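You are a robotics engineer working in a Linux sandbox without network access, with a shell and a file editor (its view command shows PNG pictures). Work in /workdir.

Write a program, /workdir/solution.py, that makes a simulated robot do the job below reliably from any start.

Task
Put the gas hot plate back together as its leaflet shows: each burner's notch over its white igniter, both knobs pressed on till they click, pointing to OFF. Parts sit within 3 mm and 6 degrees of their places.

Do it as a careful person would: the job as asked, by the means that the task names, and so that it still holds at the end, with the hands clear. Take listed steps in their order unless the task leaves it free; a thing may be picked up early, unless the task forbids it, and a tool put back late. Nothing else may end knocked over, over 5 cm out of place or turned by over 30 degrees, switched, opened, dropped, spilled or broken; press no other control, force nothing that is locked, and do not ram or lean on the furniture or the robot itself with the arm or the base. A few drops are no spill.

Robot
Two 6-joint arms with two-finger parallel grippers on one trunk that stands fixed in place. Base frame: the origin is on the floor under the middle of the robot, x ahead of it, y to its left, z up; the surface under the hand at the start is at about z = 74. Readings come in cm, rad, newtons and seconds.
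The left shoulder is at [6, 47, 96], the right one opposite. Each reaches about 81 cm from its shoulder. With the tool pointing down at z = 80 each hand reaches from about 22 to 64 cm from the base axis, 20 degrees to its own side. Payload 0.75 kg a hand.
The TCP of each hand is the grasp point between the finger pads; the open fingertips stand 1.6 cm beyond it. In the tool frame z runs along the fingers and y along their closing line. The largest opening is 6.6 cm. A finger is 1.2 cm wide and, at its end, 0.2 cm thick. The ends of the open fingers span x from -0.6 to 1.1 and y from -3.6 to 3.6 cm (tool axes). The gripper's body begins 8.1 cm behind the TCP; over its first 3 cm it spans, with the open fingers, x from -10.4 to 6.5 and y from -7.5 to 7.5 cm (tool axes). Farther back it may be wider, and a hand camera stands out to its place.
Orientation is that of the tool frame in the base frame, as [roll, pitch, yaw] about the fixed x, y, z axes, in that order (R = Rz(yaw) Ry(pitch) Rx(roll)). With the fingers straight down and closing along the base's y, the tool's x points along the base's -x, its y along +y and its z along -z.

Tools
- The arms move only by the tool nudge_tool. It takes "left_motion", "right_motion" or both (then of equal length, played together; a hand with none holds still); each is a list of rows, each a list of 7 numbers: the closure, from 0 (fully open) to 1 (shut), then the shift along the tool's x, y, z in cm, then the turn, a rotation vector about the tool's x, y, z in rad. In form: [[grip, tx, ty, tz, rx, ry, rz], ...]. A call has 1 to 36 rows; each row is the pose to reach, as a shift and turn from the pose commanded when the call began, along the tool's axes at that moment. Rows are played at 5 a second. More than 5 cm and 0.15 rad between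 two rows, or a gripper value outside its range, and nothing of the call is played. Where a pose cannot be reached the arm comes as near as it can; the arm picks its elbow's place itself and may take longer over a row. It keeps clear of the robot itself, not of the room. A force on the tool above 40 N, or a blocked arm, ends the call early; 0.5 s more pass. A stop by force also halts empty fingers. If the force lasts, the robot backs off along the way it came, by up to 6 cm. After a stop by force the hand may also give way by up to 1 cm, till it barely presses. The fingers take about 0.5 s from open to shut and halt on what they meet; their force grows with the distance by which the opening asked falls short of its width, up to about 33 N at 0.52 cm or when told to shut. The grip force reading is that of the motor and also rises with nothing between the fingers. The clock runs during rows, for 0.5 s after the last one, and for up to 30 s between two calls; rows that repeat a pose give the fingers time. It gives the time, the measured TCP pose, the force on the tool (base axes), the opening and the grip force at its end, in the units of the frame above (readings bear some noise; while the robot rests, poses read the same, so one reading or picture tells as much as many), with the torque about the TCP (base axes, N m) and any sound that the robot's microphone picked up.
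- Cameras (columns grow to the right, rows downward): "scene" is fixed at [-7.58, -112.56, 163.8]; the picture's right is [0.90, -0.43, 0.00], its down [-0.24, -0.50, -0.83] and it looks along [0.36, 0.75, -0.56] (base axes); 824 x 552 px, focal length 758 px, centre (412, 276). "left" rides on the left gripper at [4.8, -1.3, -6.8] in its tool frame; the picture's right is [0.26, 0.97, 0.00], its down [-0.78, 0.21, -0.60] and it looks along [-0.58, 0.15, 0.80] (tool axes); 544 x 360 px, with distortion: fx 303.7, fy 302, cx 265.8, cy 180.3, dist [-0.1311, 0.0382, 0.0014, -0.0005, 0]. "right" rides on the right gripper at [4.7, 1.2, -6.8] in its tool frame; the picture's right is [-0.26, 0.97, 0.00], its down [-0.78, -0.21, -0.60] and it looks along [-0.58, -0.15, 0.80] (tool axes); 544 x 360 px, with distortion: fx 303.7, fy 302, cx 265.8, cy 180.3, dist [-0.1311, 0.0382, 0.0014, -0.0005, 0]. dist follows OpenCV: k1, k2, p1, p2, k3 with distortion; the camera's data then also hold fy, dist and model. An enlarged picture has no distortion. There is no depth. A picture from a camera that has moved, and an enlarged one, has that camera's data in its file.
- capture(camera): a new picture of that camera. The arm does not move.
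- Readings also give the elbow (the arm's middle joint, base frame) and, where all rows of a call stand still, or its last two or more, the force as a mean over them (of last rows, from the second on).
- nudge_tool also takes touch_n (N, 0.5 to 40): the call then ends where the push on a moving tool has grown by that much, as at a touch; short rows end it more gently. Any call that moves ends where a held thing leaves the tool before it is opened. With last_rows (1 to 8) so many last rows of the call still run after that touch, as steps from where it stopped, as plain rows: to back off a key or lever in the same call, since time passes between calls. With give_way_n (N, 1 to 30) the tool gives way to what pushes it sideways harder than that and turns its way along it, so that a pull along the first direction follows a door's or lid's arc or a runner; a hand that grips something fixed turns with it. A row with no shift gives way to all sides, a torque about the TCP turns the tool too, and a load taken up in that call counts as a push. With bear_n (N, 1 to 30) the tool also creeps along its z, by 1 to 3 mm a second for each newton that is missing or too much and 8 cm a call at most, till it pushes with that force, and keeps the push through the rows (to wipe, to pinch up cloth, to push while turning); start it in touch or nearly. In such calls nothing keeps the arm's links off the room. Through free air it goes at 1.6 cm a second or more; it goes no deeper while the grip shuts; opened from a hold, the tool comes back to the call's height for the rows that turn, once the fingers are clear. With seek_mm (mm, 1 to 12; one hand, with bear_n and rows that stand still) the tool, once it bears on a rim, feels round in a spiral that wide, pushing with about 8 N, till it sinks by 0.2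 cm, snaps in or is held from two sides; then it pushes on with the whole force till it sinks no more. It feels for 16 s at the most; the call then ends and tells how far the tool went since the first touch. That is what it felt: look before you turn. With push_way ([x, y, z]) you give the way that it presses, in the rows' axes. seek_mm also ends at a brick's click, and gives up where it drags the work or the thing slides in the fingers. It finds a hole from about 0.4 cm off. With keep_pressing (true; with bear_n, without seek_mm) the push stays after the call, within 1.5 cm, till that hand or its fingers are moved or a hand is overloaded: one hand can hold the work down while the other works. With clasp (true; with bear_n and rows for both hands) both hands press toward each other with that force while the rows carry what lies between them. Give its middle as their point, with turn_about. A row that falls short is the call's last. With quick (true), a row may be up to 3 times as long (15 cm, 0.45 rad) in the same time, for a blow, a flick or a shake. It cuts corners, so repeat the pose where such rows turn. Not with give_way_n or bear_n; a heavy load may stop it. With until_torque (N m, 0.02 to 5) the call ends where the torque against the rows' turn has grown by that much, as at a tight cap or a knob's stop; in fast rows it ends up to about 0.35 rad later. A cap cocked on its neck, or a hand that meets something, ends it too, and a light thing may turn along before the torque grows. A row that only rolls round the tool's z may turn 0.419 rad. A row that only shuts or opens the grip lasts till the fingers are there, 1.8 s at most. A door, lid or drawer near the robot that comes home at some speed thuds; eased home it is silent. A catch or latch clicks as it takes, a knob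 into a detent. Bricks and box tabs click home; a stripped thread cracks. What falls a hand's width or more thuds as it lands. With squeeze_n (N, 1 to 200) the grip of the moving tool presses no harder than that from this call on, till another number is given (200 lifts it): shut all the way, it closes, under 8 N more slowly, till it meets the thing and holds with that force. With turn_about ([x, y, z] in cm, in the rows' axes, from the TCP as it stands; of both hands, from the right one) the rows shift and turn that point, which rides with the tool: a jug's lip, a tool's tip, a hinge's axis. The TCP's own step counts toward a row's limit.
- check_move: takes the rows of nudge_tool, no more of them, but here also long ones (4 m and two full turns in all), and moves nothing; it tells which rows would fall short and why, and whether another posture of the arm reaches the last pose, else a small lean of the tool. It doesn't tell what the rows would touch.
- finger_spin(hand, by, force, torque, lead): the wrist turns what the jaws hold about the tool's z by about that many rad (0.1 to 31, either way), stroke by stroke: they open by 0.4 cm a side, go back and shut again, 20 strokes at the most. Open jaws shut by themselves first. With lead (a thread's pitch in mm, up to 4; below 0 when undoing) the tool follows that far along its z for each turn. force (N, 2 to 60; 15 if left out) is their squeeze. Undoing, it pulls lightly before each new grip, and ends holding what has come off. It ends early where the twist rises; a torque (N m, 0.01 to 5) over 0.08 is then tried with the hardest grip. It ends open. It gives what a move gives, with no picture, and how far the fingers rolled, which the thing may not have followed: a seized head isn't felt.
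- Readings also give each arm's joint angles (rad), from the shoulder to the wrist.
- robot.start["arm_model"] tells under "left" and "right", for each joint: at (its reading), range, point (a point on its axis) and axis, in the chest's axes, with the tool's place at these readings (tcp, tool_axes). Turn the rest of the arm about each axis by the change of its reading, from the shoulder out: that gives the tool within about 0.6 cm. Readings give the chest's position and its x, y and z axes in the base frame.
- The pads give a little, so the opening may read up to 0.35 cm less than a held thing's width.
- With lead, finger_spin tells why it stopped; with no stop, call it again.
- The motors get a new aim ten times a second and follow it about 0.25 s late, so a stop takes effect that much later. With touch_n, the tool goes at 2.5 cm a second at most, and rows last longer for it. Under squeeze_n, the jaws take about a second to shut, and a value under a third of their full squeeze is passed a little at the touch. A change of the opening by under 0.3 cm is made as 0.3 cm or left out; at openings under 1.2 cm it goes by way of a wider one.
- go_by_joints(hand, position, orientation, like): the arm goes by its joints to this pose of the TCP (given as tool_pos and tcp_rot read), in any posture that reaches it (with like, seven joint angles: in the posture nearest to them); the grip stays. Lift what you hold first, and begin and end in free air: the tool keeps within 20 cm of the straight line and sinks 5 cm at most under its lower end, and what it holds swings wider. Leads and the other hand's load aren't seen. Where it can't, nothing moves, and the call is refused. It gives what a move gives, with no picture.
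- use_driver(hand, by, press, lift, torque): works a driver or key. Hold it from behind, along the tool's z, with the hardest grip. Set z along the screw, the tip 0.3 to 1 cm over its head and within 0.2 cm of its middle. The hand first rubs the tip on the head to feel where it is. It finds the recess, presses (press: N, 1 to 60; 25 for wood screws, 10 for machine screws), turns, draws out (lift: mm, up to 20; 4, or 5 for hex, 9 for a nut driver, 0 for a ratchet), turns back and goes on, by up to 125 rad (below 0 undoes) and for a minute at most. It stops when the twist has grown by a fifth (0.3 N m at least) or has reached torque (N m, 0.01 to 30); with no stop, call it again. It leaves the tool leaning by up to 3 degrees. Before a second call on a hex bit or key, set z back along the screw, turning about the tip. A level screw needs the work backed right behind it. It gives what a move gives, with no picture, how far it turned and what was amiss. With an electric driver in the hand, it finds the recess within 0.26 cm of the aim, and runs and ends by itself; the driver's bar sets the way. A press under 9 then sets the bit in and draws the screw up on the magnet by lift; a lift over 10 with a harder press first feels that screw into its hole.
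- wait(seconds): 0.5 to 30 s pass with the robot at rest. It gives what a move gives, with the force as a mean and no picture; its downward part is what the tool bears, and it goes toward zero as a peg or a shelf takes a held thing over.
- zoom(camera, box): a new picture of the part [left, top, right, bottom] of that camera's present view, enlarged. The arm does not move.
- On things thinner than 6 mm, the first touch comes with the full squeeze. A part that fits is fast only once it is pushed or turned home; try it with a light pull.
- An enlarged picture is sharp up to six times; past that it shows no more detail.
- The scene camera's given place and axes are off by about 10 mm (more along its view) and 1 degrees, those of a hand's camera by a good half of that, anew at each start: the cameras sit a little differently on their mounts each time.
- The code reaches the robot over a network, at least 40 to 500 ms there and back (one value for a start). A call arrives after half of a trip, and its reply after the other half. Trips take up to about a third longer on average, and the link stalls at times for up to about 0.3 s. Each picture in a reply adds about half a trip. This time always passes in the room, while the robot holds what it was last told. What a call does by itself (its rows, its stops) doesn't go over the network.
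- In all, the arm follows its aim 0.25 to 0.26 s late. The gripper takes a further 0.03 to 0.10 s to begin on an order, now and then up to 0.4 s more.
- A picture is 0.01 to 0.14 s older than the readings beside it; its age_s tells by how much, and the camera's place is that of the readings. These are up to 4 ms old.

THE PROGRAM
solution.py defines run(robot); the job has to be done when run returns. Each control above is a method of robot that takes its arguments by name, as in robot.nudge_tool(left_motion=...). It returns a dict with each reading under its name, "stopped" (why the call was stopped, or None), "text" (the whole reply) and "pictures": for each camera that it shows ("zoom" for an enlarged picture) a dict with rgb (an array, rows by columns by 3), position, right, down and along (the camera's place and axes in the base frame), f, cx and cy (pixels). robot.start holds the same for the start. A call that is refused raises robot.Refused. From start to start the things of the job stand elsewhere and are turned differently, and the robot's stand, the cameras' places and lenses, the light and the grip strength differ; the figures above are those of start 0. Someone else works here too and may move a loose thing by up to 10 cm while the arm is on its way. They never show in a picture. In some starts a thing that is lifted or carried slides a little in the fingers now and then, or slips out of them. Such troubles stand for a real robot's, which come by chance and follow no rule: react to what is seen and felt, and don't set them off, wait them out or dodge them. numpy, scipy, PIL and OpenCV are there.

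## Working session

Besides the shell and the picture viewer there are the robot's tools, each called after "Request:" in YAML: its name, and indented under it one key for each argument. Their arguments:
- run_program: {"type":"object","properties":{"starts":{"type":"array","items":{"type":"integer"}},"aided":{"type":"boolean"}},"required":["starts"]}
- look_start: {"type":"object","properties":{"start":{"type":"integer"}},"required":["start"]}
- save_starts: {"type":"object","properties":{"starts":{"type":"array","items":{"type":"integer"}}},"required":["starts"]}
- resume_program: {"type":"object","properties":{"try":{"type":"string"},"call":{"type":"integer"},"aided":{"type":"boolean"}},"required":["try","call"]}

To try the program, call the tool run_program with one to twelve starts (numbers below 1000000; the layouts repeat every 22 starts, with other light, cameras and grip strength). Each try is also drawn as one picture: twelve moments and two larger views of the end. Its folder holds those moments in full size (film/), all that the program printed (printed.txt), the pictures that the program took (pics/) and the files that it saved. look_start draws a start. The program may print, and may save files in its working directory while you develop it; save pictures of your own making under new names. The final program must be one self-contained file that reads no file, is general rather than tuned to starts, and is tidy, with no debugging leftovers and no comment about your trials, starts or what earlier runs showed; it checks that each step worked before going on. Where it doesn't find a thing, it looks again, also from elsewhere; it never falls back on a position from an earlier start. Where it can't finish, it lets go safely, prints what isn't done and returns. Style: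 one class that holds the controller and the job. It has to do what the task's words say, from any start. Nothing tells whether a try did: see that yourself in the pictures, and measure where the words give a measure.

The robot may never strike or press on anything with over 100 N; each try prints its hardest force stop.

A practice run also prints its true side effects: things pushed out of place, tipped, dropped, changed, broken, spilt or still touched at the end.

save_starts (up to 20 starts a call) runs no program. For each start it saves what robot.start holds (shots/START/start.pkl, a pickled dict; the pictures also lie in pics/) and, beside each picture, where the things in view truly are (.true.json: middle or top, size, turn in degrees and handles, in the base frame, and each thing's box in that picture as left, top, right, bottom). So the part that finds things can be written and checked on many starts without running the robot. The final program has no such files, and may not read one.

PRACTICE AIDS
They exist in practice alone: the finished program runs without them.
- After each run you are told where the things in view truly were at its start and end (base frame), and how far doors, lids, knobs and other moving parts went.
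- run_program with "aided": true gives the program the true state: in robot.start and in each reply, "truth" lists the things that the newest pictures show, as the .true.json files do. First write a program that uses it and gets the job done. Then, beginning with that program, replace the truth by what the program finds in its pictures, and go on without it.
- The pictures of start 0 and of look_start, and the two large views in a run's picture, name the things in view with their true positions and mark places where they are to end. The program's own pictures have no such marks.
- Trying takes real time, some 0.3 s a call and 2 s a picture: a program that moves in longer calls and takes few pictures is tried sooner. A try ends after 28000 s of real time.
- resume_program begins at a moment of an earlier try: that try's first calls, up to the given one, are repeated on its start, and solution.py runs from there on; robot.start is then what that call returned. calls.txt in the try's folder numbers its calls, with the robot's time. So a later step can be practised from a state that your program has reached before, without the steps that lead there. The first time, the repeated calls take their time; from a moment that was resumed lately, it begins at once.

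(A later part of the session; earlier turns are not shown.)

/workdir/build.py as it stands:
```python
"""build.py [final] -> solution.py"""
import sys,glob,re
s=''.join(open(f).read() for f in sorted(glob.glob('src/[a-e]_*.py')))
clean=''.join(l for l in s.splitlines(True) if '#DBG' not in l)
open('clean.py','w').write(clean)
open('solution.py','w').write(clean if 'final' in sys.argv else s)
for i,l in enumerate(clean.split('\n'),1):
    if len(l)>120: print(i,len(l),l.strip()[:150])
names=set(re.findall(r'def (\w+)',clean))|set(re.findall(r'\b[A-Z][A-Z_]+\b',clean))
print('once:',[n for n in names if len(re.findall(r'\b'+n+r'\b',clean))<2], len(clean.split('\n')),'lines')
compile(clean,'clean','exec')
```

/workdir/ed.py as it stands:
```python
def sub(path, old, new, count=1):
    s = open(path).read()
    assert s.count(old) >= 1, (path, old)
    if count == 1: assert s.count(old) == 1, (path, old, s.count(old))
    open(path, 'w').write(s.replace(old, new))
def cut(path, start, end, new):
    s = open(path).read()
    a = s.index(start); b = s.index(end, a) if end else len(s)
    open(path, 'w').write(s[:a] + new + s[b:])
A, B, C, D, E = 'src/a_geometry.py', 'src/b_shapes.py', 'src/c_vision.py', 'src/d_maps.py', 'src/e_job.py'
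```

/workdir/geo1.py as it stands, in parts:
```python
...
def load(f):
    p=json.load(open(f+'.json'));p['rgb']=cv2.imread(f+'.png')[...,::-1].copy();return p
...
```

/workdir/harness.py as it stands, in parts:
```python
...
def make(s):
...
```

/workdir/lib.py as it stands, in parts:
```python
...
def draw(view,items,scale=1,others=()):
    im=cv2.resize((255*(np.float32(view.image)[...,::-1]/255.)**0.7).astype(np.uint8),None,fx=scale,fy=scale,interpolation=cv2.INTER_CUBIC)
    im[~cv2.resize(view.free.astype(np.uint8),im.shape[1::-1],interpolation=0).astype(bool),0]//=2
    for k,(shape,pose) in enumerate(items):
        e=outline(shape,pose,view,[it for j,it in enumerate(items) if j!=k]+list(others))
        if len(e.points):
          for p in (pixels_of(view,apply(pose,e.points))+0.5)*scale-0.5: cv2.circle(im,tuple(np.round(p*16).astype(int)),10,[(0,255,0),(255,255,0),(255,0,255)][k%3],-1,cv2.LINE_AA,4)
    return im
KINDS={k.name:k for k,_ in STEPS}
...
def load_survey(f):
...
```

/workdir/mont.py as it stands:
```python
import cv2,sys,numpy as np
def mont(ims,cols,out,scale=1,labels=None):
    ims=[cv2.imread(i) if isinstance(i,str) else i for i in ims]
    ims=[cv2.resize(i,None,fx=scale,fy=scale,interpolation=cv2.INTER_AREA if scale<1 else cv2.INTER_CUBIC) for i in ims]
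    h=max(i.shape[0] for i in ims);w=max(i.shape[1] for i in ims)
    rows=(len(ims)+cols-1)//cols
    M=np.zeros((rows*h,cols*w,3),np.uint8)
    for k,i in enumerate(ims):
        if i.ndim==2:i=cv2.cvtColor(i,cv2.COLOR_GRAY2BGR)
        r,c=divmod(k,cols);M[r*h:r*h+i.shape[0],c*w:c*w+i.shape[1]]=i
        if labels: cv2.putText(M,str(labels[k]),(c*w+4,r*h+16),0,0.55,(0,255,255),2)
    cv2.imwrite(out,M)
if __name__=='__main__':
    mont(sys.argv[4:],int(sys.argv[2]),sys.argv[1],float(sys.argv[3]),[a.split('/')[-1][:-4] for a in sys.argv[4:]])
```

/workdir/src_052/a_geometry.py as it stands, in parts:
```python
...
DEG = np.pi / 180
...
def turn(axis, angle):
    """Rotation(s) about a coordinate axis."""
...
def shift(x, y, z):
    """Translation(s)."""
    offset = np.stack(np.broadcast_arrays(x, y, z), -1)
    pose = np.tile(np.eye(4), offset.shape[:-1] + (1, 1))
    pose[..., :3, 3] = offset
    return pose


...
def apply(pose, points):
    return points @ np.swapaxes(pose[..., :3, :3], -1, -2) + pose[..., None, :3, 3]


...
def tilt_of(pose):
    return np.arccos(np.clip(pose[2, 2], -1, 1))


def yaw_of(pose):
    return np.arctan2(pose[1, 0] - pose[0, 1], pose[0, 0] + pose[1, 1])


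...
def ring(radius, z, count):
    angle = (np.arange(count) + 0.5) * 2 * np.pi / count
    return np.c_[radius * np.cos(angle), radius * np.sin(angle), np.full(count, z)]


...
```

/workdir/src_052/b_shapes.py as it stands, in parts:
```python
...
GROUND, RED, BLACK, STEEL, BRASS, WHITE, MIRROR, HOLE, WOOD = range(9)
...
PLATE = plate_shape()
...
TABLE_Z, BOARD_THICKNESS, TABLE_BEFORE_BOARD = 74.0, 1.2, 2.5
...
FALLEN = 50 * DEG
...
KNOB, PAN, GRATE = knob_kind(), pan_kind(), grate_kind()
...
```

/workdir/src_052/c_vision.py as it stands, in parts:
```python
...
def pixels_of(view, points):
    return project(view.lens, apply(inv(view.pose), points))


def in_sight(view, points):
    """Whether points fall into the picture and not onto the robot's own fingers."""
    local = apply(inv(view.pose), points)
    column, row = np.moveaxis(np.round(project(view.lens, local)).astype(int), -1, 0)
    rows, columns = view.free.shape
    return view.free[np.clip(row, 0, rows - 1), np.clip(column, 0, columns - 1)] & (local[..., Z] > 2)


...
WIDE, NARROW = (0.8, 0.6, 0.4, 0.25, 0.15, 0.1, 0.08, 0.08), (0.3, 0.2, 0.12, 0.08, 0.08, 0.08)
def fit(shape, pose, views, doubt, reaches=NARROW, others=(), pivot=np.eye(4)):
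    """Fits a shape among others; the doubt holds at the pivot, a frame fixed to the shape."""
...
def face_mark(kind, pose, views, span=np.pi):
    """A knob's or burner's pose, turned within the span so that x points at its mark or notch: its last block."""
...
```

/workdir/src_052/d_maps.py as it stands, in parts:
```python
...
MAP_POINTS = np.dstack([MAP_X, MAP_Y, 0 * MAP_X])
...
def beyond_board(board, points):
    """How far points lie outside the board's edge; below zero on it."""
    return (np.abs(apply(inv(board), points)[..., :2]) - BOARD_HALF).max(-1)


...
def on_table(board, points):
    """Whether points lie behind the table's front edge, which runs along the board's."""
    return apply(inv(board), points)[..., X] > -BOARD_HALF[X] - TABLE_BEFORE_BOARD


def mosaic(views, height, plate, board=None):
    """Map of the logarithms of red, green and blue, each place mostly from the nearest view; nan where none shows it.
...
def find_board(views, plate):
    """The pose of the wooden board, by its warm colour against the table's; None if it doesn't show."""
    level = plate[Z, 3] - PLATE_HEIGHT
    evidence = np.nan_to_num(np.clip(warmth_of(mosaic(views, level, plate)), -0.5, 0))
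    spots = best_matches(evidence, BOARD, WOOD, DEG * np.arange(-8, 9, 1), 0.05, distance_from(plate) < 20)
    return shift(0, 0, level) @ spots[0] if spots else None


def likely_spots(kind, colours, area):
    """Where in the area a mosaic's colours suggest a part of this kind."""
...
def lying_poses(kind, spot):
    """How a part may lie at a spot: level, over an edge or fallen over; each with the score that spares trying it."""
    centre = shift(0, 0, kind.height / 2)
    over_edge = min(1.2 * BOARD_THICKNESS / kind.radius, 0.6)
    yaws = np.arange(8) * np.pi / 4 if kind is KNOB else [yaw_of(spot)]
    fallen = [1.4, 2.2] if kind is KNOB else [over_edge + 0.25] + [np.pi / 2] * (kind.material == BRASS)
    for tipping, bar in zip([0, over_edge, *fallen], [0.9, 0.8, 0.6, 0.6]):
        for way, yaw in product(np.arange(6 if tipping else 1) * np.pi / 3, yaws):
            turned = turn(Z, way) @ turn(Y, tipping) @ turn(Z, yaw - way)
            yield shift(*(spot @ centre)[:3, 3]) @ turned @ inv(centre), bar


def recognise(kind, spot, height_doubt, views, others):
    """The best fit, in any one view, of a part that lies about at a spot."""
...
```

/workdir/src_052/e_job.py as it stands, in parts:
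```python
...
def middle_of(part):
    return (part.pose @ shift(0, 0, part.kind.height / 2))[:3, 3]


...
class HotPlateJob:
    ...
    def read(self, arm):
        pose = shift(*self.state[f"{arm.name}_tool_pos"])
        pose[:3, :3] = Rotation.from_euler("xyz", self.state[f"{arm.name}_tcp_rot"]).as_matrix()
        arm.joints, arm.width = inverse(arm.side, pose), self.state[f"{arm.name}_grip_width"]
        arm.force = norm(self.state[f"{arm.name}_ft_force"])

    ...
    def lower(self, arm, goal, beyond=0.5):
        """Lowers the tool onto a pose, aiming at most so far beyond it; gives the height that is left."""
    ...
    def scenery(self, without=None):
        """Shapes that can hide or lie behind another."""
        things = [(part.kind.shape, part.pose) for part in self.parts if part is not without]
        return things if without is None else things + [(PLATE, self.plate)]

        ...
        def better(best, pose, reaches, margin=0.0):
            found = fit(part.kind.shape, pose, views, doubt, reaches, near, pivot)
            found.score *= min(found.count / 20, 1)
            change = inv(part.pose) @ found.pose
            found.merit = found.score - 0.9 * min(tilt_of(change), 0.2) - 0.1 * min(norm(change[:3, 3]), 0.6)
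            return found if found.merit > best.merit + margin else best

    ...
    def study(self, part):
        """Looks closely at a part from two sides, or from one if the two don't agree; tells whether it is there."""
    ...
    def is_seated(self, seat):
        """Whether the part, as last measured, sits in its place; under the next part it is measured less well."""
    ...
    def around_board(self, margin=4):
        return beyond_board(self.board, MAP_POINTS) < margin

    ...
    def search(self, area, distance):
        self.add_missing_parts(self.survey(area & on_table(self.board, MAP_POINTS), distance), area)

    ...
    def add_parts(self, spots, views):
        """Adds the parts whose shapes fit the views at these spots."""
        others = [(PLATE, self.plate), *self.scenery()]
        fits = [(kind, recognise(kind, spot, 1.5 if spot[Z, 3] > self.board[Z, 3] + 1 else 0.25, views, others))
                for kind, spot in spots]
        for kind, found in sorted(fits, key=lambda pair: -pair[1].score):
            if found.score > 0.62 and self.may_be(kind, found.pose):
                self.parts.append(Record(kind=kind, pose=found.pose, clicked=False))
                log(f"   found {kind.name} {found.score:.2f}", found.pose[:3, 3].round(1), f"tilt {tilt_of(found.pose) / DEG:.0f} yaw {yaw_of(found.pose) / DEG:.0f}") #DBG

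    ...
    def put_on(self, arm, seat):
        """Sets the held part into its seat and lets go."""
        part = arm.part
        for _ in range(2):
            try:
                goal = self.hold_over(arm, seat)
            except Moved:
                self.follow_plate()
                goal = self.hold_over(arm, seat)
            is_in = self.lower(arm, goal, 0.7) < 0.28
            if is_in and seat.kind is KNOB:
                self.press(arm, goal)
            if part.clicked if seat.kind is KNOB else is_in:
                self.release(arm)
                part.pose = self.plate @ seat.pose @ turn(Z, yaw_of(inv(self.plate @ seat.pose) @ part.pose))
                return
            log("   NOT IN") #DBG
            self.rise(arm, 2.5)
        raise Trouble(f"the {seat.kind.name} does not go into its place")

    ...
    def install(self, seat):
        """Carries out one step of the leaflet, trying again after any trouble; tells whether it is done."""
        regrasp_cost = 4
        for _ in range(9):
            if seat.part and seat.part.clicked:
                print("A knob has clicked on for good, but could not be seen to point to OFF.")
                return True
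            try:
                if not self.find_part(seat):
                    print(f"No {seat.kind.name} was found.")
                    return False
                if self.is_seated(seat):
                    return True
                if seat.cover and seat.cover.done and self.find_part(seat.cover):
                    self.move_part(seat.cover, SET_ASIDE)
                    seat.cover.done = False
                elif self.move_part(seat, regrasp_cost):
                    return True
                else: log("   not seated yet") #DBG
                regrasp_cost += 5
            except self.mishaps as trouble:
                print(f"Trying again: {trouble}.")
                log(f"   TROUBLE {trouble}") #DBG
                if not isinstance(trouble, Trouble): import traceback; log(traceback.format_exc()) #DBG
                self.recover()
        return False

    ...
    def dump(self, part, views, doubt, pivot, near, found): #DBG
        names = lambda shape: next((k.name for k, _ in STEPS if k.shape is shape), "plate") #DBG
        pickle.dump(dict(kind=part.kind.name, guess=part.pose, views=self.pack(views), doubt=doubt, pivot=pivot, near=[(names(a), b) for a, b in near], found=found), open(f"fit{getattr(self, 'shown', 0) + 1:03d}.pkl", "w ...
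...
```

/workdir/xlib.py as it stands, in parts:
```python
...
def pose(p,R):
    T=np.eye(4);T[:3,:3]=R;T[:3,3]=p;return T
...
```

View /workdir/v/a.png

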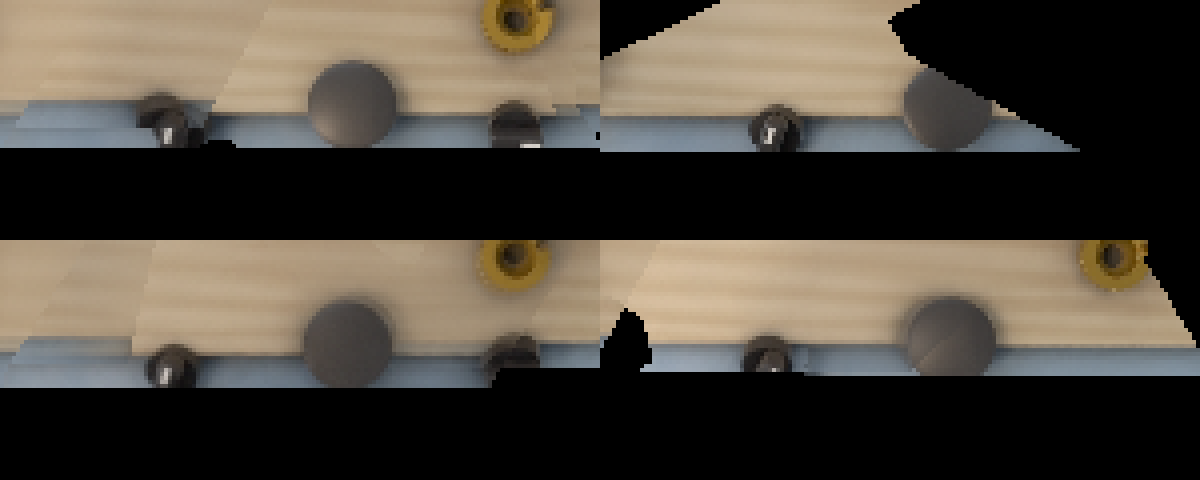

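```bash
cd /workdir; cat harness.py; cat > s9.py <<'EOF'
"""collect cases"""
exec(open('harness.py').read())
exec(open('lib.py').read().split('from mont import mont')[1])
log=lambda *a:0
cases=[]
for f in sorted(glob.glob('runs/04[679]*/survey1.pkl')+glob.glob('runs/05[23]*/survey1.pkl')):
    d=load_survey(f); s=int(re.search(r'start(\d+)',f)[1]); job=make(s); true=job.parts; tp=job.plate
    job.plate=d.plate; job.board=find_board(d.views,d.plate); job.parts=[]
    off=(d.plate-tp)[:3,3]
    for kind in KINDS.values():
        if kind in (GRATE,PAN): continue
        ts=[t for t in true if t.kind is kind and beyond_board(job.board,middle_of(t)[None])[0]>-1]
        if not ts: continue
        colours=mosaic(d.views,job.board[2,3]+0.65*kind.height,job.plate,job.board)
        sp=likely_spots(kind,colours,job.around_board()&on_table(job.board,MAP_POINTS))
        for t in ts:
            m=middle_of(t)+off
            near=[x for x in sp if norm(x[:2,3]-m[:2])<3.5]
            spot=shift(0,0,job.board[2,3])@near[0] if near else None
            cases.append(dict(f=f,kind=kind.name,spot=spot,m=m,board=job.board,plate=job.plate))
            print(f[5:16],kind.name,m.round(1),None if spot is None else (spot[:2,3]-m[:2]).round(1),flush=True)
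pickle.dump(cases,open('v/cases.pkl','wb'))
EOF
python s9.py 2>&1 | awk '{$1=$1};1' | paste -sd'|'
```

```text
import glob,json,pickle,time,sys
exec(''.join(open(f).read() for f in sorted(glob.glob('/workdir/src/[a-e]_*.py'))))
np.set_printoptions(precision=2,suppress=True,linewidth=170)
NAMES={"burner knob": (KNOB, 90), "drip pan": (PAN, 0), "large burner": (LARGE_BURNER, -90), "small burner": (SMALL_BURNER, -90), "large burner cap": (LARGE_CAP, 0), "small burner cap": (SMALL_CAP, 0), "burner grate": (GRATE, 0)}
def truth_of(s):
    s%=22
    T={}
    for f in glob.glob(f'shots/{s}/pics/*.true.json'):
        for t in json.load(open(f))['things']: T[(t['name'],tuple(t['centre']))]=t
    return list(T.values())
def true_pose(t):
    kind,d=NAMES[t['name']]
    tilt = t["tilt"] * DEG * (1 if kind is GRATE else -1)
    return kind, shift(*t["centre"]) @ turn(Y, tilt) @ turn(Z, (t["yaw"] + d) * DEG) @ shift(0, 0, -kind.height / 2)
def make(s):
    s%=22
    job=HotPlateJob(Record(Refused=Trouble,start=pickle.load(open(f'shots/{s}/start.pkl','rb'))))
    for t in truth_of(s):
        if t['name']=='gas hot plate':
            job.plate=shift(t['centre'][0],t['centre'][1],80.8)@turn(Z,(t['yaw']+90)*DEG)
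        elif t['name'] in NAMES:
            kind,pose=true_pose(t)
            job.parts.append(Record(kind=kind,pose=pose,clicked=False))
    job.board=job.board_under_plate()
    return job
046_start45 large burner [37.4 8. 76.1] [ 0.9 -0.3]|046_start46 knob [26.8 -7.4 76.2] [ 0.9 -0.1]|046_start46 knob [28.5 -0.9 76.7] [ 0.7 -0.1]|046_start50 knob [37.3 0.7 76.1] [ 1.2 -0.2]|046_start50 knob [38.9 -8.6 76.6] [ 1.1 -0.4]|046_start50 small burner [ 38.7 -23.4 76.3] [ 1. -0.1]|046_start51 knob [28.3 10.2 76.1] [-0.6 -0.7]|046_start53 knob [25.6 -4.9 76.2] [1.2 0.2]|046_start53 knob [25.5 17.1 76.2] [1.3 0.7]|046_start53 large cap [27.4 5.6 76. ] [ 1.1 -0.3]|046_start53 small cap [ 26.2 -26.4 75.7] [ 0.6 -0.1]|046_start57 knob [ 32.3 -19. 76. ] [ 1.2 -0. ]|046_start63 knob [26.1 -0.1 76.1] [0.9 0.6]|046_start63 small burner [ 27.9 -11.7 76.3] [0.4 0.2]|046_start64 small burner [ 31.8 -29.3 76. ] [1. 0.3]|047_start44 knob [30.1 -6.6 76.1] [ 1.4 -0.2]|047_start47 knob [35.1 -5.5 76.2] [1.1 0.5]|047_start47 large burner [37.6 18.2 76.4] [0.9 0. ]|047_start48 knob [26.9 1.9 76. ] [1.1 0.1]|047_start48 knob [27.3 -4.2 76. ] [1.2 0.4]|047_start48 small cap [ 28.9 -17.4 75.8] [ 0.8 -0.1]|047_start53 knob [25.6 -4.9 76.2] [ 1.1 -0.1]|047_start53 knob [25.5 17.1 76.2] [1.2 0.7]|047_start53 large cap [27.4 5.6 76. ] [ 1.1 -0.3]|047_start53 small cap [ 26.2 -26.4 75.7] [ 0.5 -0.1]|047_start54 knob [ 30.6 -17.5 76.2] [1.6 0.5]|047_start55 knob [29.8 3.2 76. ] [ 1.2 -0.2]|047_start55 knob [30. -6.3 76. ] [1.2 0. ]|047_start59 knob [30.1 3.3 76.2] [ 1.1 -0.3]|047_start59 small cap [ 31.9 -10.6 76. ] [ 1.1 -0.4]|047_start61 knob [29.9 13.4 76.2] [1.4 0.1]|047_start61 knob [31.4 4.5 76.7] [ 1.1 -0. ]|047_start63 knob [26.1 -0.2 76.1] [0.9 0.7]|047_start63 small burner [ 27.9 -11.8 76.3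] [0.4 0.5]|049_start66 knob [30. -6.6 76.1] [ 1.5 -0.1]|049_start67 large burner [37.3 8. 76.2] [ 0.4 -0.3]|049_start68 knob [26.8 -7.4 76.2] [ 1.2 -0.4]|049_start68 knob [28.5 -0.9 76.7] [ 0.8 -0.4]|049_start69 knob [35.1 -5.5 76.1] [ 1.1 -0.5]|049_start70 knob [26.9 2. 76. ] [1.1 0.3]|049_start70 knob [27.3 -4.1 76. ] [1.2 0.6]|049_start70 small cap [ 28.9 -17.3 75.8] [0.8 0.1]|049_start72 knob [37.2 0.7 76.1] [ 1. -0.7]|049_start72 knob [38.8 -8.6 76.6] [ 0.9 -0.4]|049_start72 small burner [ 38.6 -23.4 76.3] [ 1.1 -0.3]|049_start73 knob [28.3 10.1 76.1] [-0.8 -0.6]|049_start75 knob [25.7 -5. 76.2] [1.1 0.3]|049_start75 knob [25.6 17. 76.2] [ 1.2 -2. ]|049_start75 large cap [27.5 5.5 76. ] [ 1. -0.5]|049_start75 small cap [ 26.3 -26.5 75.7] [0.2 0.3]|049_start87 large burner [34. 30.6 76.2] [ 0.8 -0.1]|049_start87 large cap [33.5 15. 75.8] [ 1. -0.3]|052_start66 knob [30. -6.6 76.1] [ 1.5 -0.1]|052_start67 large burner [37.3 8. 76.2] [ 0.4 -0.2]|052_start76 knob [ 30.6 -17.6 76.2] [0.7 0.3]|052_start77 knob [29.9 3.3 76.1] [ 0.9 -0. ]|052_start77 knob [30.1 -6.2 76.1] [ 1.4 -0. ]|052_start79 knob [ 32.3 -19. 76. ] [1.2 0.5]|052_start81 knob [30.1 3.3 76.2] [ 1.1 -0.3]|052_start81 small cap [ 31.9 -10.6 76. ] [ 1.1 -0.4]|052_start83 knob [29.7 13.5 76.1] [ 1. -0.2]|052_start85 knob [26.2 -0.1 76.1] [0.8 0.4]|052_start85 small burner [ 28. -11.7 76.3] [0.5 0.2]|052_start86 small burner [ 31.7 -29.3 75.9] [0.8 0.1]|053_start88 knob [30. -6.6 76.1] [1. 0.3]|053_start89 large burner [37.3 8. 76.1] [ 0.7 -0. ]|053_start90 knob [26.8 -7.4 76.1] [0.9 0.1]|053_start90 knob [28.5 -0.9 76.6] [ 0.5 -0.1]|053_start91 knob [35.1 -5.5 76.2] [ 1.6 -0.5]|053_start92 knob [26.9 2. 76.1] [1.1 0. ]|053_start92 knob [27.3 -4.1 76.1] [1.2 0.1]|053_start92 small cap [ 28.9 -17.3 75.9] [0.8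 0.1]|053_start94 knob [37.3 0.7 76. ] [1.5 0.3]|053_start94 knob [38.9 -8.6 76.5] [ 1.4 -0.6]|053_start94 small burner [ 38.7 -23.4 76.2] [ 1.1 -0.1]|053_start95 knob [28.3 10.1 76.1] [-0.5 -0.4]|053_start97 knob [25.6 -5. 76.2] [1.1 0.2]|053_start97 knob [25.5 17. 76.2] [ 1.2 -2. ]|053_start97 large cap [27.4 5.5 76. ] [ 1.1 -0.3]|053_start97 small cap [ 26.2 -26.5 75.7] [ 0.5 -0. ]|053_start98 knob [ 30.6 -17.5 76.1] [0.6 0.5]|053_start99 knob [29.9 3.2 76. ] [ 1.1 -0.2]|053_start99 knob [30.1 -6.3 76. ] [ 1.7 -0.2]
```

```bash
cd /workdir; cat > s10.py <<'EOF'
exec(open('harness.py').read())
exec(open('lib.py').read().split('from mont import mont')[1])
log=lambda *a:0
if len(sys.argv)>2: exec(open(sys.argv[2]).read())
cases=pickle.load(open('v/cases.pkl','rb')); part=int(sys.argv[1]); out=[]; t0=time.time()
for i,c in list(enumerate(cases))[part::2]:
    if c['spot'] is None: continue
    d=load_survey(c['f']); kind=KINDS[c['kind']]; m=c['m']+0.95*c['plate'][:3,0]
    BOARD_POSE=c['board']
    r=recognise(kind,c['spot'],0.25,d.views,[(PLATE,c['plate'])])
    e=norm((r.pose@shift(0,0,kind.height/2))[:3,3]-m) if r.score else 9
    ok=r.score>0.62 and e<1.2 and tilt_of(r.pose)<50*DEG
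    out.append((ok,r.score)); 
    if not ok: print(f"{i}{c['kind'][0]}{c['kind'][-1]}:{r.score:.2f}d{e:.1f}t{tilt_of(r.pose)/DEG:.0f}",end=' ')
o=np.array(out); print('\nok',int(o[:,0].sum()),'of',len(o),'mean',o[o[:,0]>0,1].mean().round(3),f'{time.time()-t0:.0f}s')
EOF
cat > b2.sh <<'EOF'
#!/bin/bash
export OMP_NUM_THREADS=1 OPENBLAS_NUM_THREADS=1
python s10.py 0 $1 > o1.txt 2>&1 & python s10.py 1 $1 > o2.txt 2>&1; wait; cat o1.txt o2.txt
EOF
chmod +x b2.sh; ./b2.sh
```

```text
14sr:0.71d0.3t103 28kb:0.60d0.5t32 34kb:0.63d0.7t112 66kb:0.62d0.4t36 82kb:0.61d0.6t34 
ok 37 of 42 mean 0.792 71s
15kb:0.59d0.8t112 39kb:0.61d0.4t36 47kb:0.60d1.4t38 77kb:0.57d2.0t72 
ok 37 of 41 mean 0.795 62s
```

```bash
cd /workdir; cat > v1.py <<'EOF'
def recognise(kind, spot, height_doubt, views, others):
    rim = apply(spot, ring(kind.radius, kind.height / 2, 12))
    views = sorted(views, key=lambda view: norm((view.pose - spot)[:3, 3]) - 30 * in_sight(view, rim).mean())
    views = [view for view in views[:2] if in_sight(view, rim).mean() > 0.5]
    best = Record(score=0)
    for (pose, bar), view in product(lying_poses(kind, spot), views):
        if best.score < bar:
            doubt = [1, 1, 1, 0.3, 0.3, 0.3] if tilt_of(pose) > FALLEN else [1, 1, height_doubt, 0.1, 0.1, 0.3]
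            found = fit(kind.shape, pose, [view], doubt, WIDE, others)
            if kind.material == BRASS and found.score > 0.3:
                pose = face_mark(kind, found.pose, [view])
                found = fit(kind.shape, pose, [view], [0.3, 0.3, 0.2, 0.05, 0.05, 0.1], NARROW, others)
            elif 0.35 < found.score < 0.8:
                found = fit(kind.shape, found.pose, [view], doubt, WIDE, others)
            found.score *= min(found.count / 40, 1) * (1 - 0.05 * tilt_of(pose))
            best = max(best, found, key=lambda result: result.score)
    return best
EOF
./b2.sh v1.py
cat > v2.py <<'EOF'
def lying_poses(kind, spot):
    centre = shift(0, 0, kind.height / 2)
    over_edge = min(1.2 * BOARD_THICKNESS / kind.radius, 0.52)
    yaws = np.arange(8) * np.pi / 4 if kind is KNOB else [yaw_of(spot)]
    fallen = [1.4, 2.2] if kind is KNOB else [over_edge + 0.25] + [np.pi / 2] * (kind.material == BRASS)
    for tipping, bar in zip([0, over_edge, *fallen], [0.9, 0.8, 0.6, 0.6]):
        for way, yaw in product(np.arange(6 if tipping else 1) * np.pi / 3, yaws):
            turned = turn(Z, way) @ turn(Y, tipping) @ turn(Z, yaw - way)
            yield shift(*(spot @ centre)[:3, 3]) @ shift(0,0,-0.45*(tipping==over_edge)) @ turned @ inv(centre), bar
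EOF
./b2.sh v2.py
```

```text
14sr:0.71d0.3t103 82kb:0.60d0.6t33 
ok 40 of 42 mean 0.795 107s
15kb:0.61d0.6t111 47kb:0.61d1.3t38 77kb:0.62d1.7t72 
ok 38 of 41 mean 0.803 92s
14sr:0.61d0.4t28 28kb:0.55d0.4t30 82kb:0.61d1.1t81 
ok 39 of 42 mean 0.822 74s
47kb:0.53d2.3t73 77kb:0.57d2.0t72 
ok 39 of 41 mean 0.822 66s
```

```bash
cd /workdir; cat v1.py v2.py > v3.py; ./b2.sh v3.py; cat > s11.py <<'EOF'
exec(open('harness.py').read())
exec(open('lib.py').read().split('from mont import mont')[1])
log=lambda *a:0
exec(open(sys.argv[1]).read())
cases=pickle.load(open('v/cases.pkl','rb')); ims=[]
for i in map(int,sys.argv[2:]):
    c=cases[i]; d=load_survey(c['f']); kind=KINDS[c['kind']]; spot=c['spot']
    rim = apply(spot, ring(kind.radius, kind.height / 2, 12))
    views = sorted(d.views, key=lambda view: norm((view.pose - spot)[:3, 3]) - 30 * in_sight(view, rim).mean())
    for v in views[:3]:
        r=recognise(kind,spot,0.25,[v],[(PLATE,c['plate'])])
        if not r.score: ims.append(np.zeros((200,200,3),np.uint8)); continue
        p=(pixels_of(v,spot[None,:3,3]+[0,0,1])[0]*3).astype(int)
        im=np.pad(draw(v,[(kind.shape,r.pose)],3),((100,100),(100,100),(0,0)))[p[1]:p[1]+200,p[0]:p[0]+200].copy()
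        cv2.putText(im,f"{i} {r.score:.2f} n{r.count} {np.round((v.pose-spot)[:3,3]).astype(int)}",(2,12),0,0.4,(0,255,255)); ims.append(im)
cv2.imwrite('v/a.png',np.vstack([np.hstack(ims[i:i+6]) for i in range(0,len(ims),6)]))
EOF
python s11.py v3.py 14 28 82 47 66 39
```

```text
14sr:0.61d0.4t28 28kb:0.58d1.1t61 82kb:0.60d1.1t81 
ok 39 of 42 mean 0.832 104s
47kb:0.57d1.8t82 77kb:0.62d1.7t72 
ok 39 of 41 mean 0.825 78s
```

View /workdir/v/a.png

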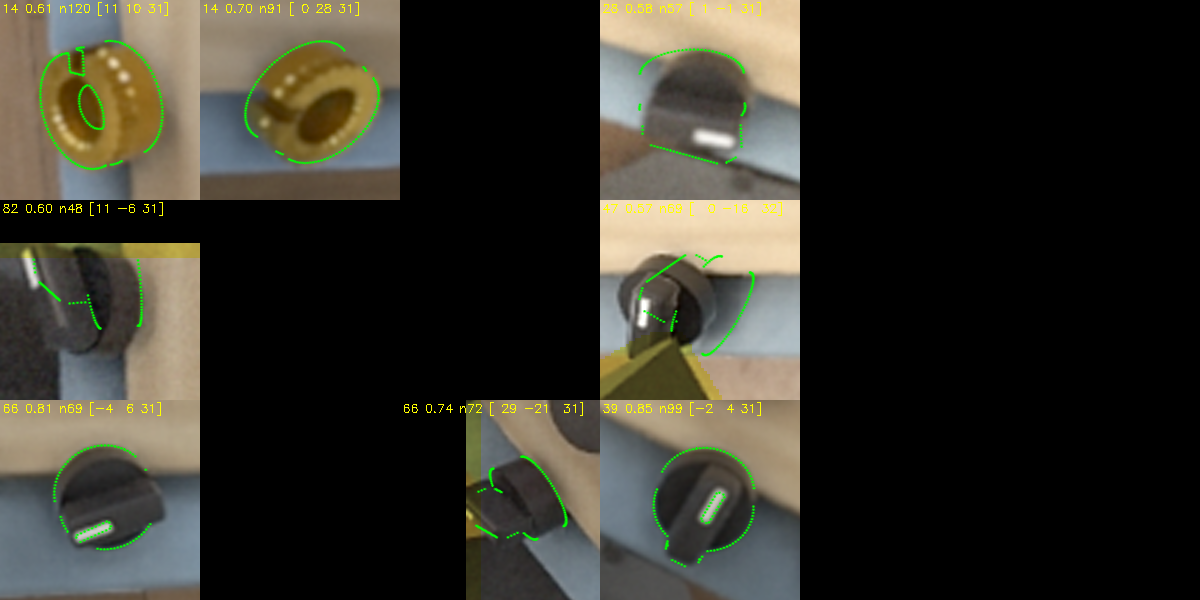

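```bash
cd /workdir; python - <<'EOF'
from ed import *
sub(D,"over_edge = min(1.2 * BOARD_THICKNESS / kind.radius, 0.6)","over_edge = min(1.2 * BOARD_THICKNESS / kind.radius, 0.52)")
sub(D,'''            found = fit(kind.shape, pose, [view], doubt, WIDE, others)
            if kind.material == BRASS''','''            sunk = 0.4 * BOARD_THICKNESS * (5 * DEG < tilt_of(pose) < FALLEN)
            found = fit(kind.shape, shift(0, 0, -sunk) @ pose, [view], doubt, WIDE, others)
            if kind.material == BRASS''')
sub(D,'''NARROW, others)
            found.score *=''','''NARROW, others)
            elif 0.35 < found.score < 0.8:
                found = fit(kind.shape, found.pose, [view], doubt, WIDE, others)
            found.score *=''')
sub(E,'''        """Adds the parts whose shapes fit the views at these spots."""''','''        """Adds the parts whose shapes fit the views at these spots; well off the board, a fit must be better."""''')
sub(E,'''        for kind, found in sorted(fits, key=lambda pair: -pair[1].score):''','''        for (_, found), (_, spot) in zip(fits, spots):
            found.score -= 0.04 * np.clip(beyond_board(self.board, spot[None, :3, 3])[0] - 2, 0, 4)
        for kind, found in sorted(fits, key=lambda pair: -pair[1].score):''')
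sub(E,"is_in = self.lower(arm, goal, 0.7) < 0.28","is_in = self.lower(arm, goal, 0.7) < (0.5 if seat.kind is KNOB else 0.28)")
EOF
python build.py; python s8.py runs/053_start97/survey{2,3,9}.pkl; ./b2.sh; grep -c "closer look" runs/05[23]*/log.txt | paste -sd' ' | sed 's/runs.//g; s/.log.txt//g'
```

```text
once: ['INTER_LINEAR', 'BORDER_REPLICATE', '__init__', 'MORPH_ELLIPSE', 'OFF'] 1777 lines
[45.5  -5.   75.38] 0.0
/survey2.pkl [26.5 16.2 75.4] 0.86 [27.1 16.9 74.6] 30
[45.5  -5.   75.38] 0.0
/survey3.pkl [27.  -4.8 75.4] 0.7 [27.  -4.9 74.5] 30
/survey3.pkl [26.5 16.5 75.4] 0.74 [27.  17.2 74.7] 28
/survey3.pkl [ 70.2 -30.2  75.4] 0.59 [ 71.1 -29.   76.6] 80
/survey3.pkl [ 69.5 -39.8  75.4] 0.64 [ 68.9 -40.8  76.5] 79
[45.5  -5.   75.38] 0.0
/survey9.pkl [27.2 16.8 75.4] 0.63 [27.  17.1 74.5] 31
/survey9.pkl [ 70.2 -29.   75.4] 0.85 [ 69.  -29.8  76.7] 59
/survey9.pkl [69.8 11.2 75.4] 0.58 [68.3 11.3 76.9] 69
/survey9.pkl [ 53.5 -41.8  75.4] 0.09 [ 52.4 -41.9  76.4] 78
14sr:0.61d0.6t30 28kb:0.58d1.1t61 82kb:0.60d1.1t81 
ok 39 of 42 mean 0.833 100s
47kb:0.57d1.8t82 77kb:0.62d1.7t72 
ok 39 of 41 mean 0.826 90s
052_start66:0 052_start67:0 052_start76:0 052_start77:0 052_start78:0 052_start79:0 052_start80:0 052_start81:0 052_start82:0 052_start83:0 052_start85:1 052_start86:0 053_start88:0 053_start89:0 053_start90:1 053_start91:0 053_start92:0 053_start93:0 053_start94:0 053_start95:0 053_start96:0 053_start97:7 053_start98:0 053_start99:1
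```

```bash
cd /workdir; python - <<'EOF'
from ed import *
cut(E,'''        others = [(PLATE, self.plate), *self.scenery()]
        fits = [''','''        for kind, found in sorted(fits''','''        others, fits = [(PLATE, self.plate), *self.scenery()], []
        for kind, spot in spots:
            found = recognise(kind, spot, 1.5 if spot[Z, 3] > self.board[Z, 3] + 1 else 0.25, views, others)
            found.score -= 0.04 * np.clip(beyond_board(self.board, spot[None, :3, 3])[0] - 2, 0, 4)
            fits.append((kind, found))
''')
sub(E,'''            if seat.part and seat.part.clicked:
                print("A knob has clicked on for good, but could not be seen to point to OFF.")
                return True
            try:
''','''            try:
                if seat.part and seat.part.clicked:
                    if not (self.study(seat.part) and self.is_seated(seat)):
                        print("A knob has clicked on for good, but could not be seen to point to OFF.")
                    return True
''')
EOF
python build.py; grep -l "clicked on for good" runs/*/printed.txt
```

```text
once: ['BORDER_REPLICATE', 'MORPH_ELLIPSE', 'OFF', '__init__', 'INTER_LINEAR'] 1778 lines
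runs/041_start16/printed.txt
```

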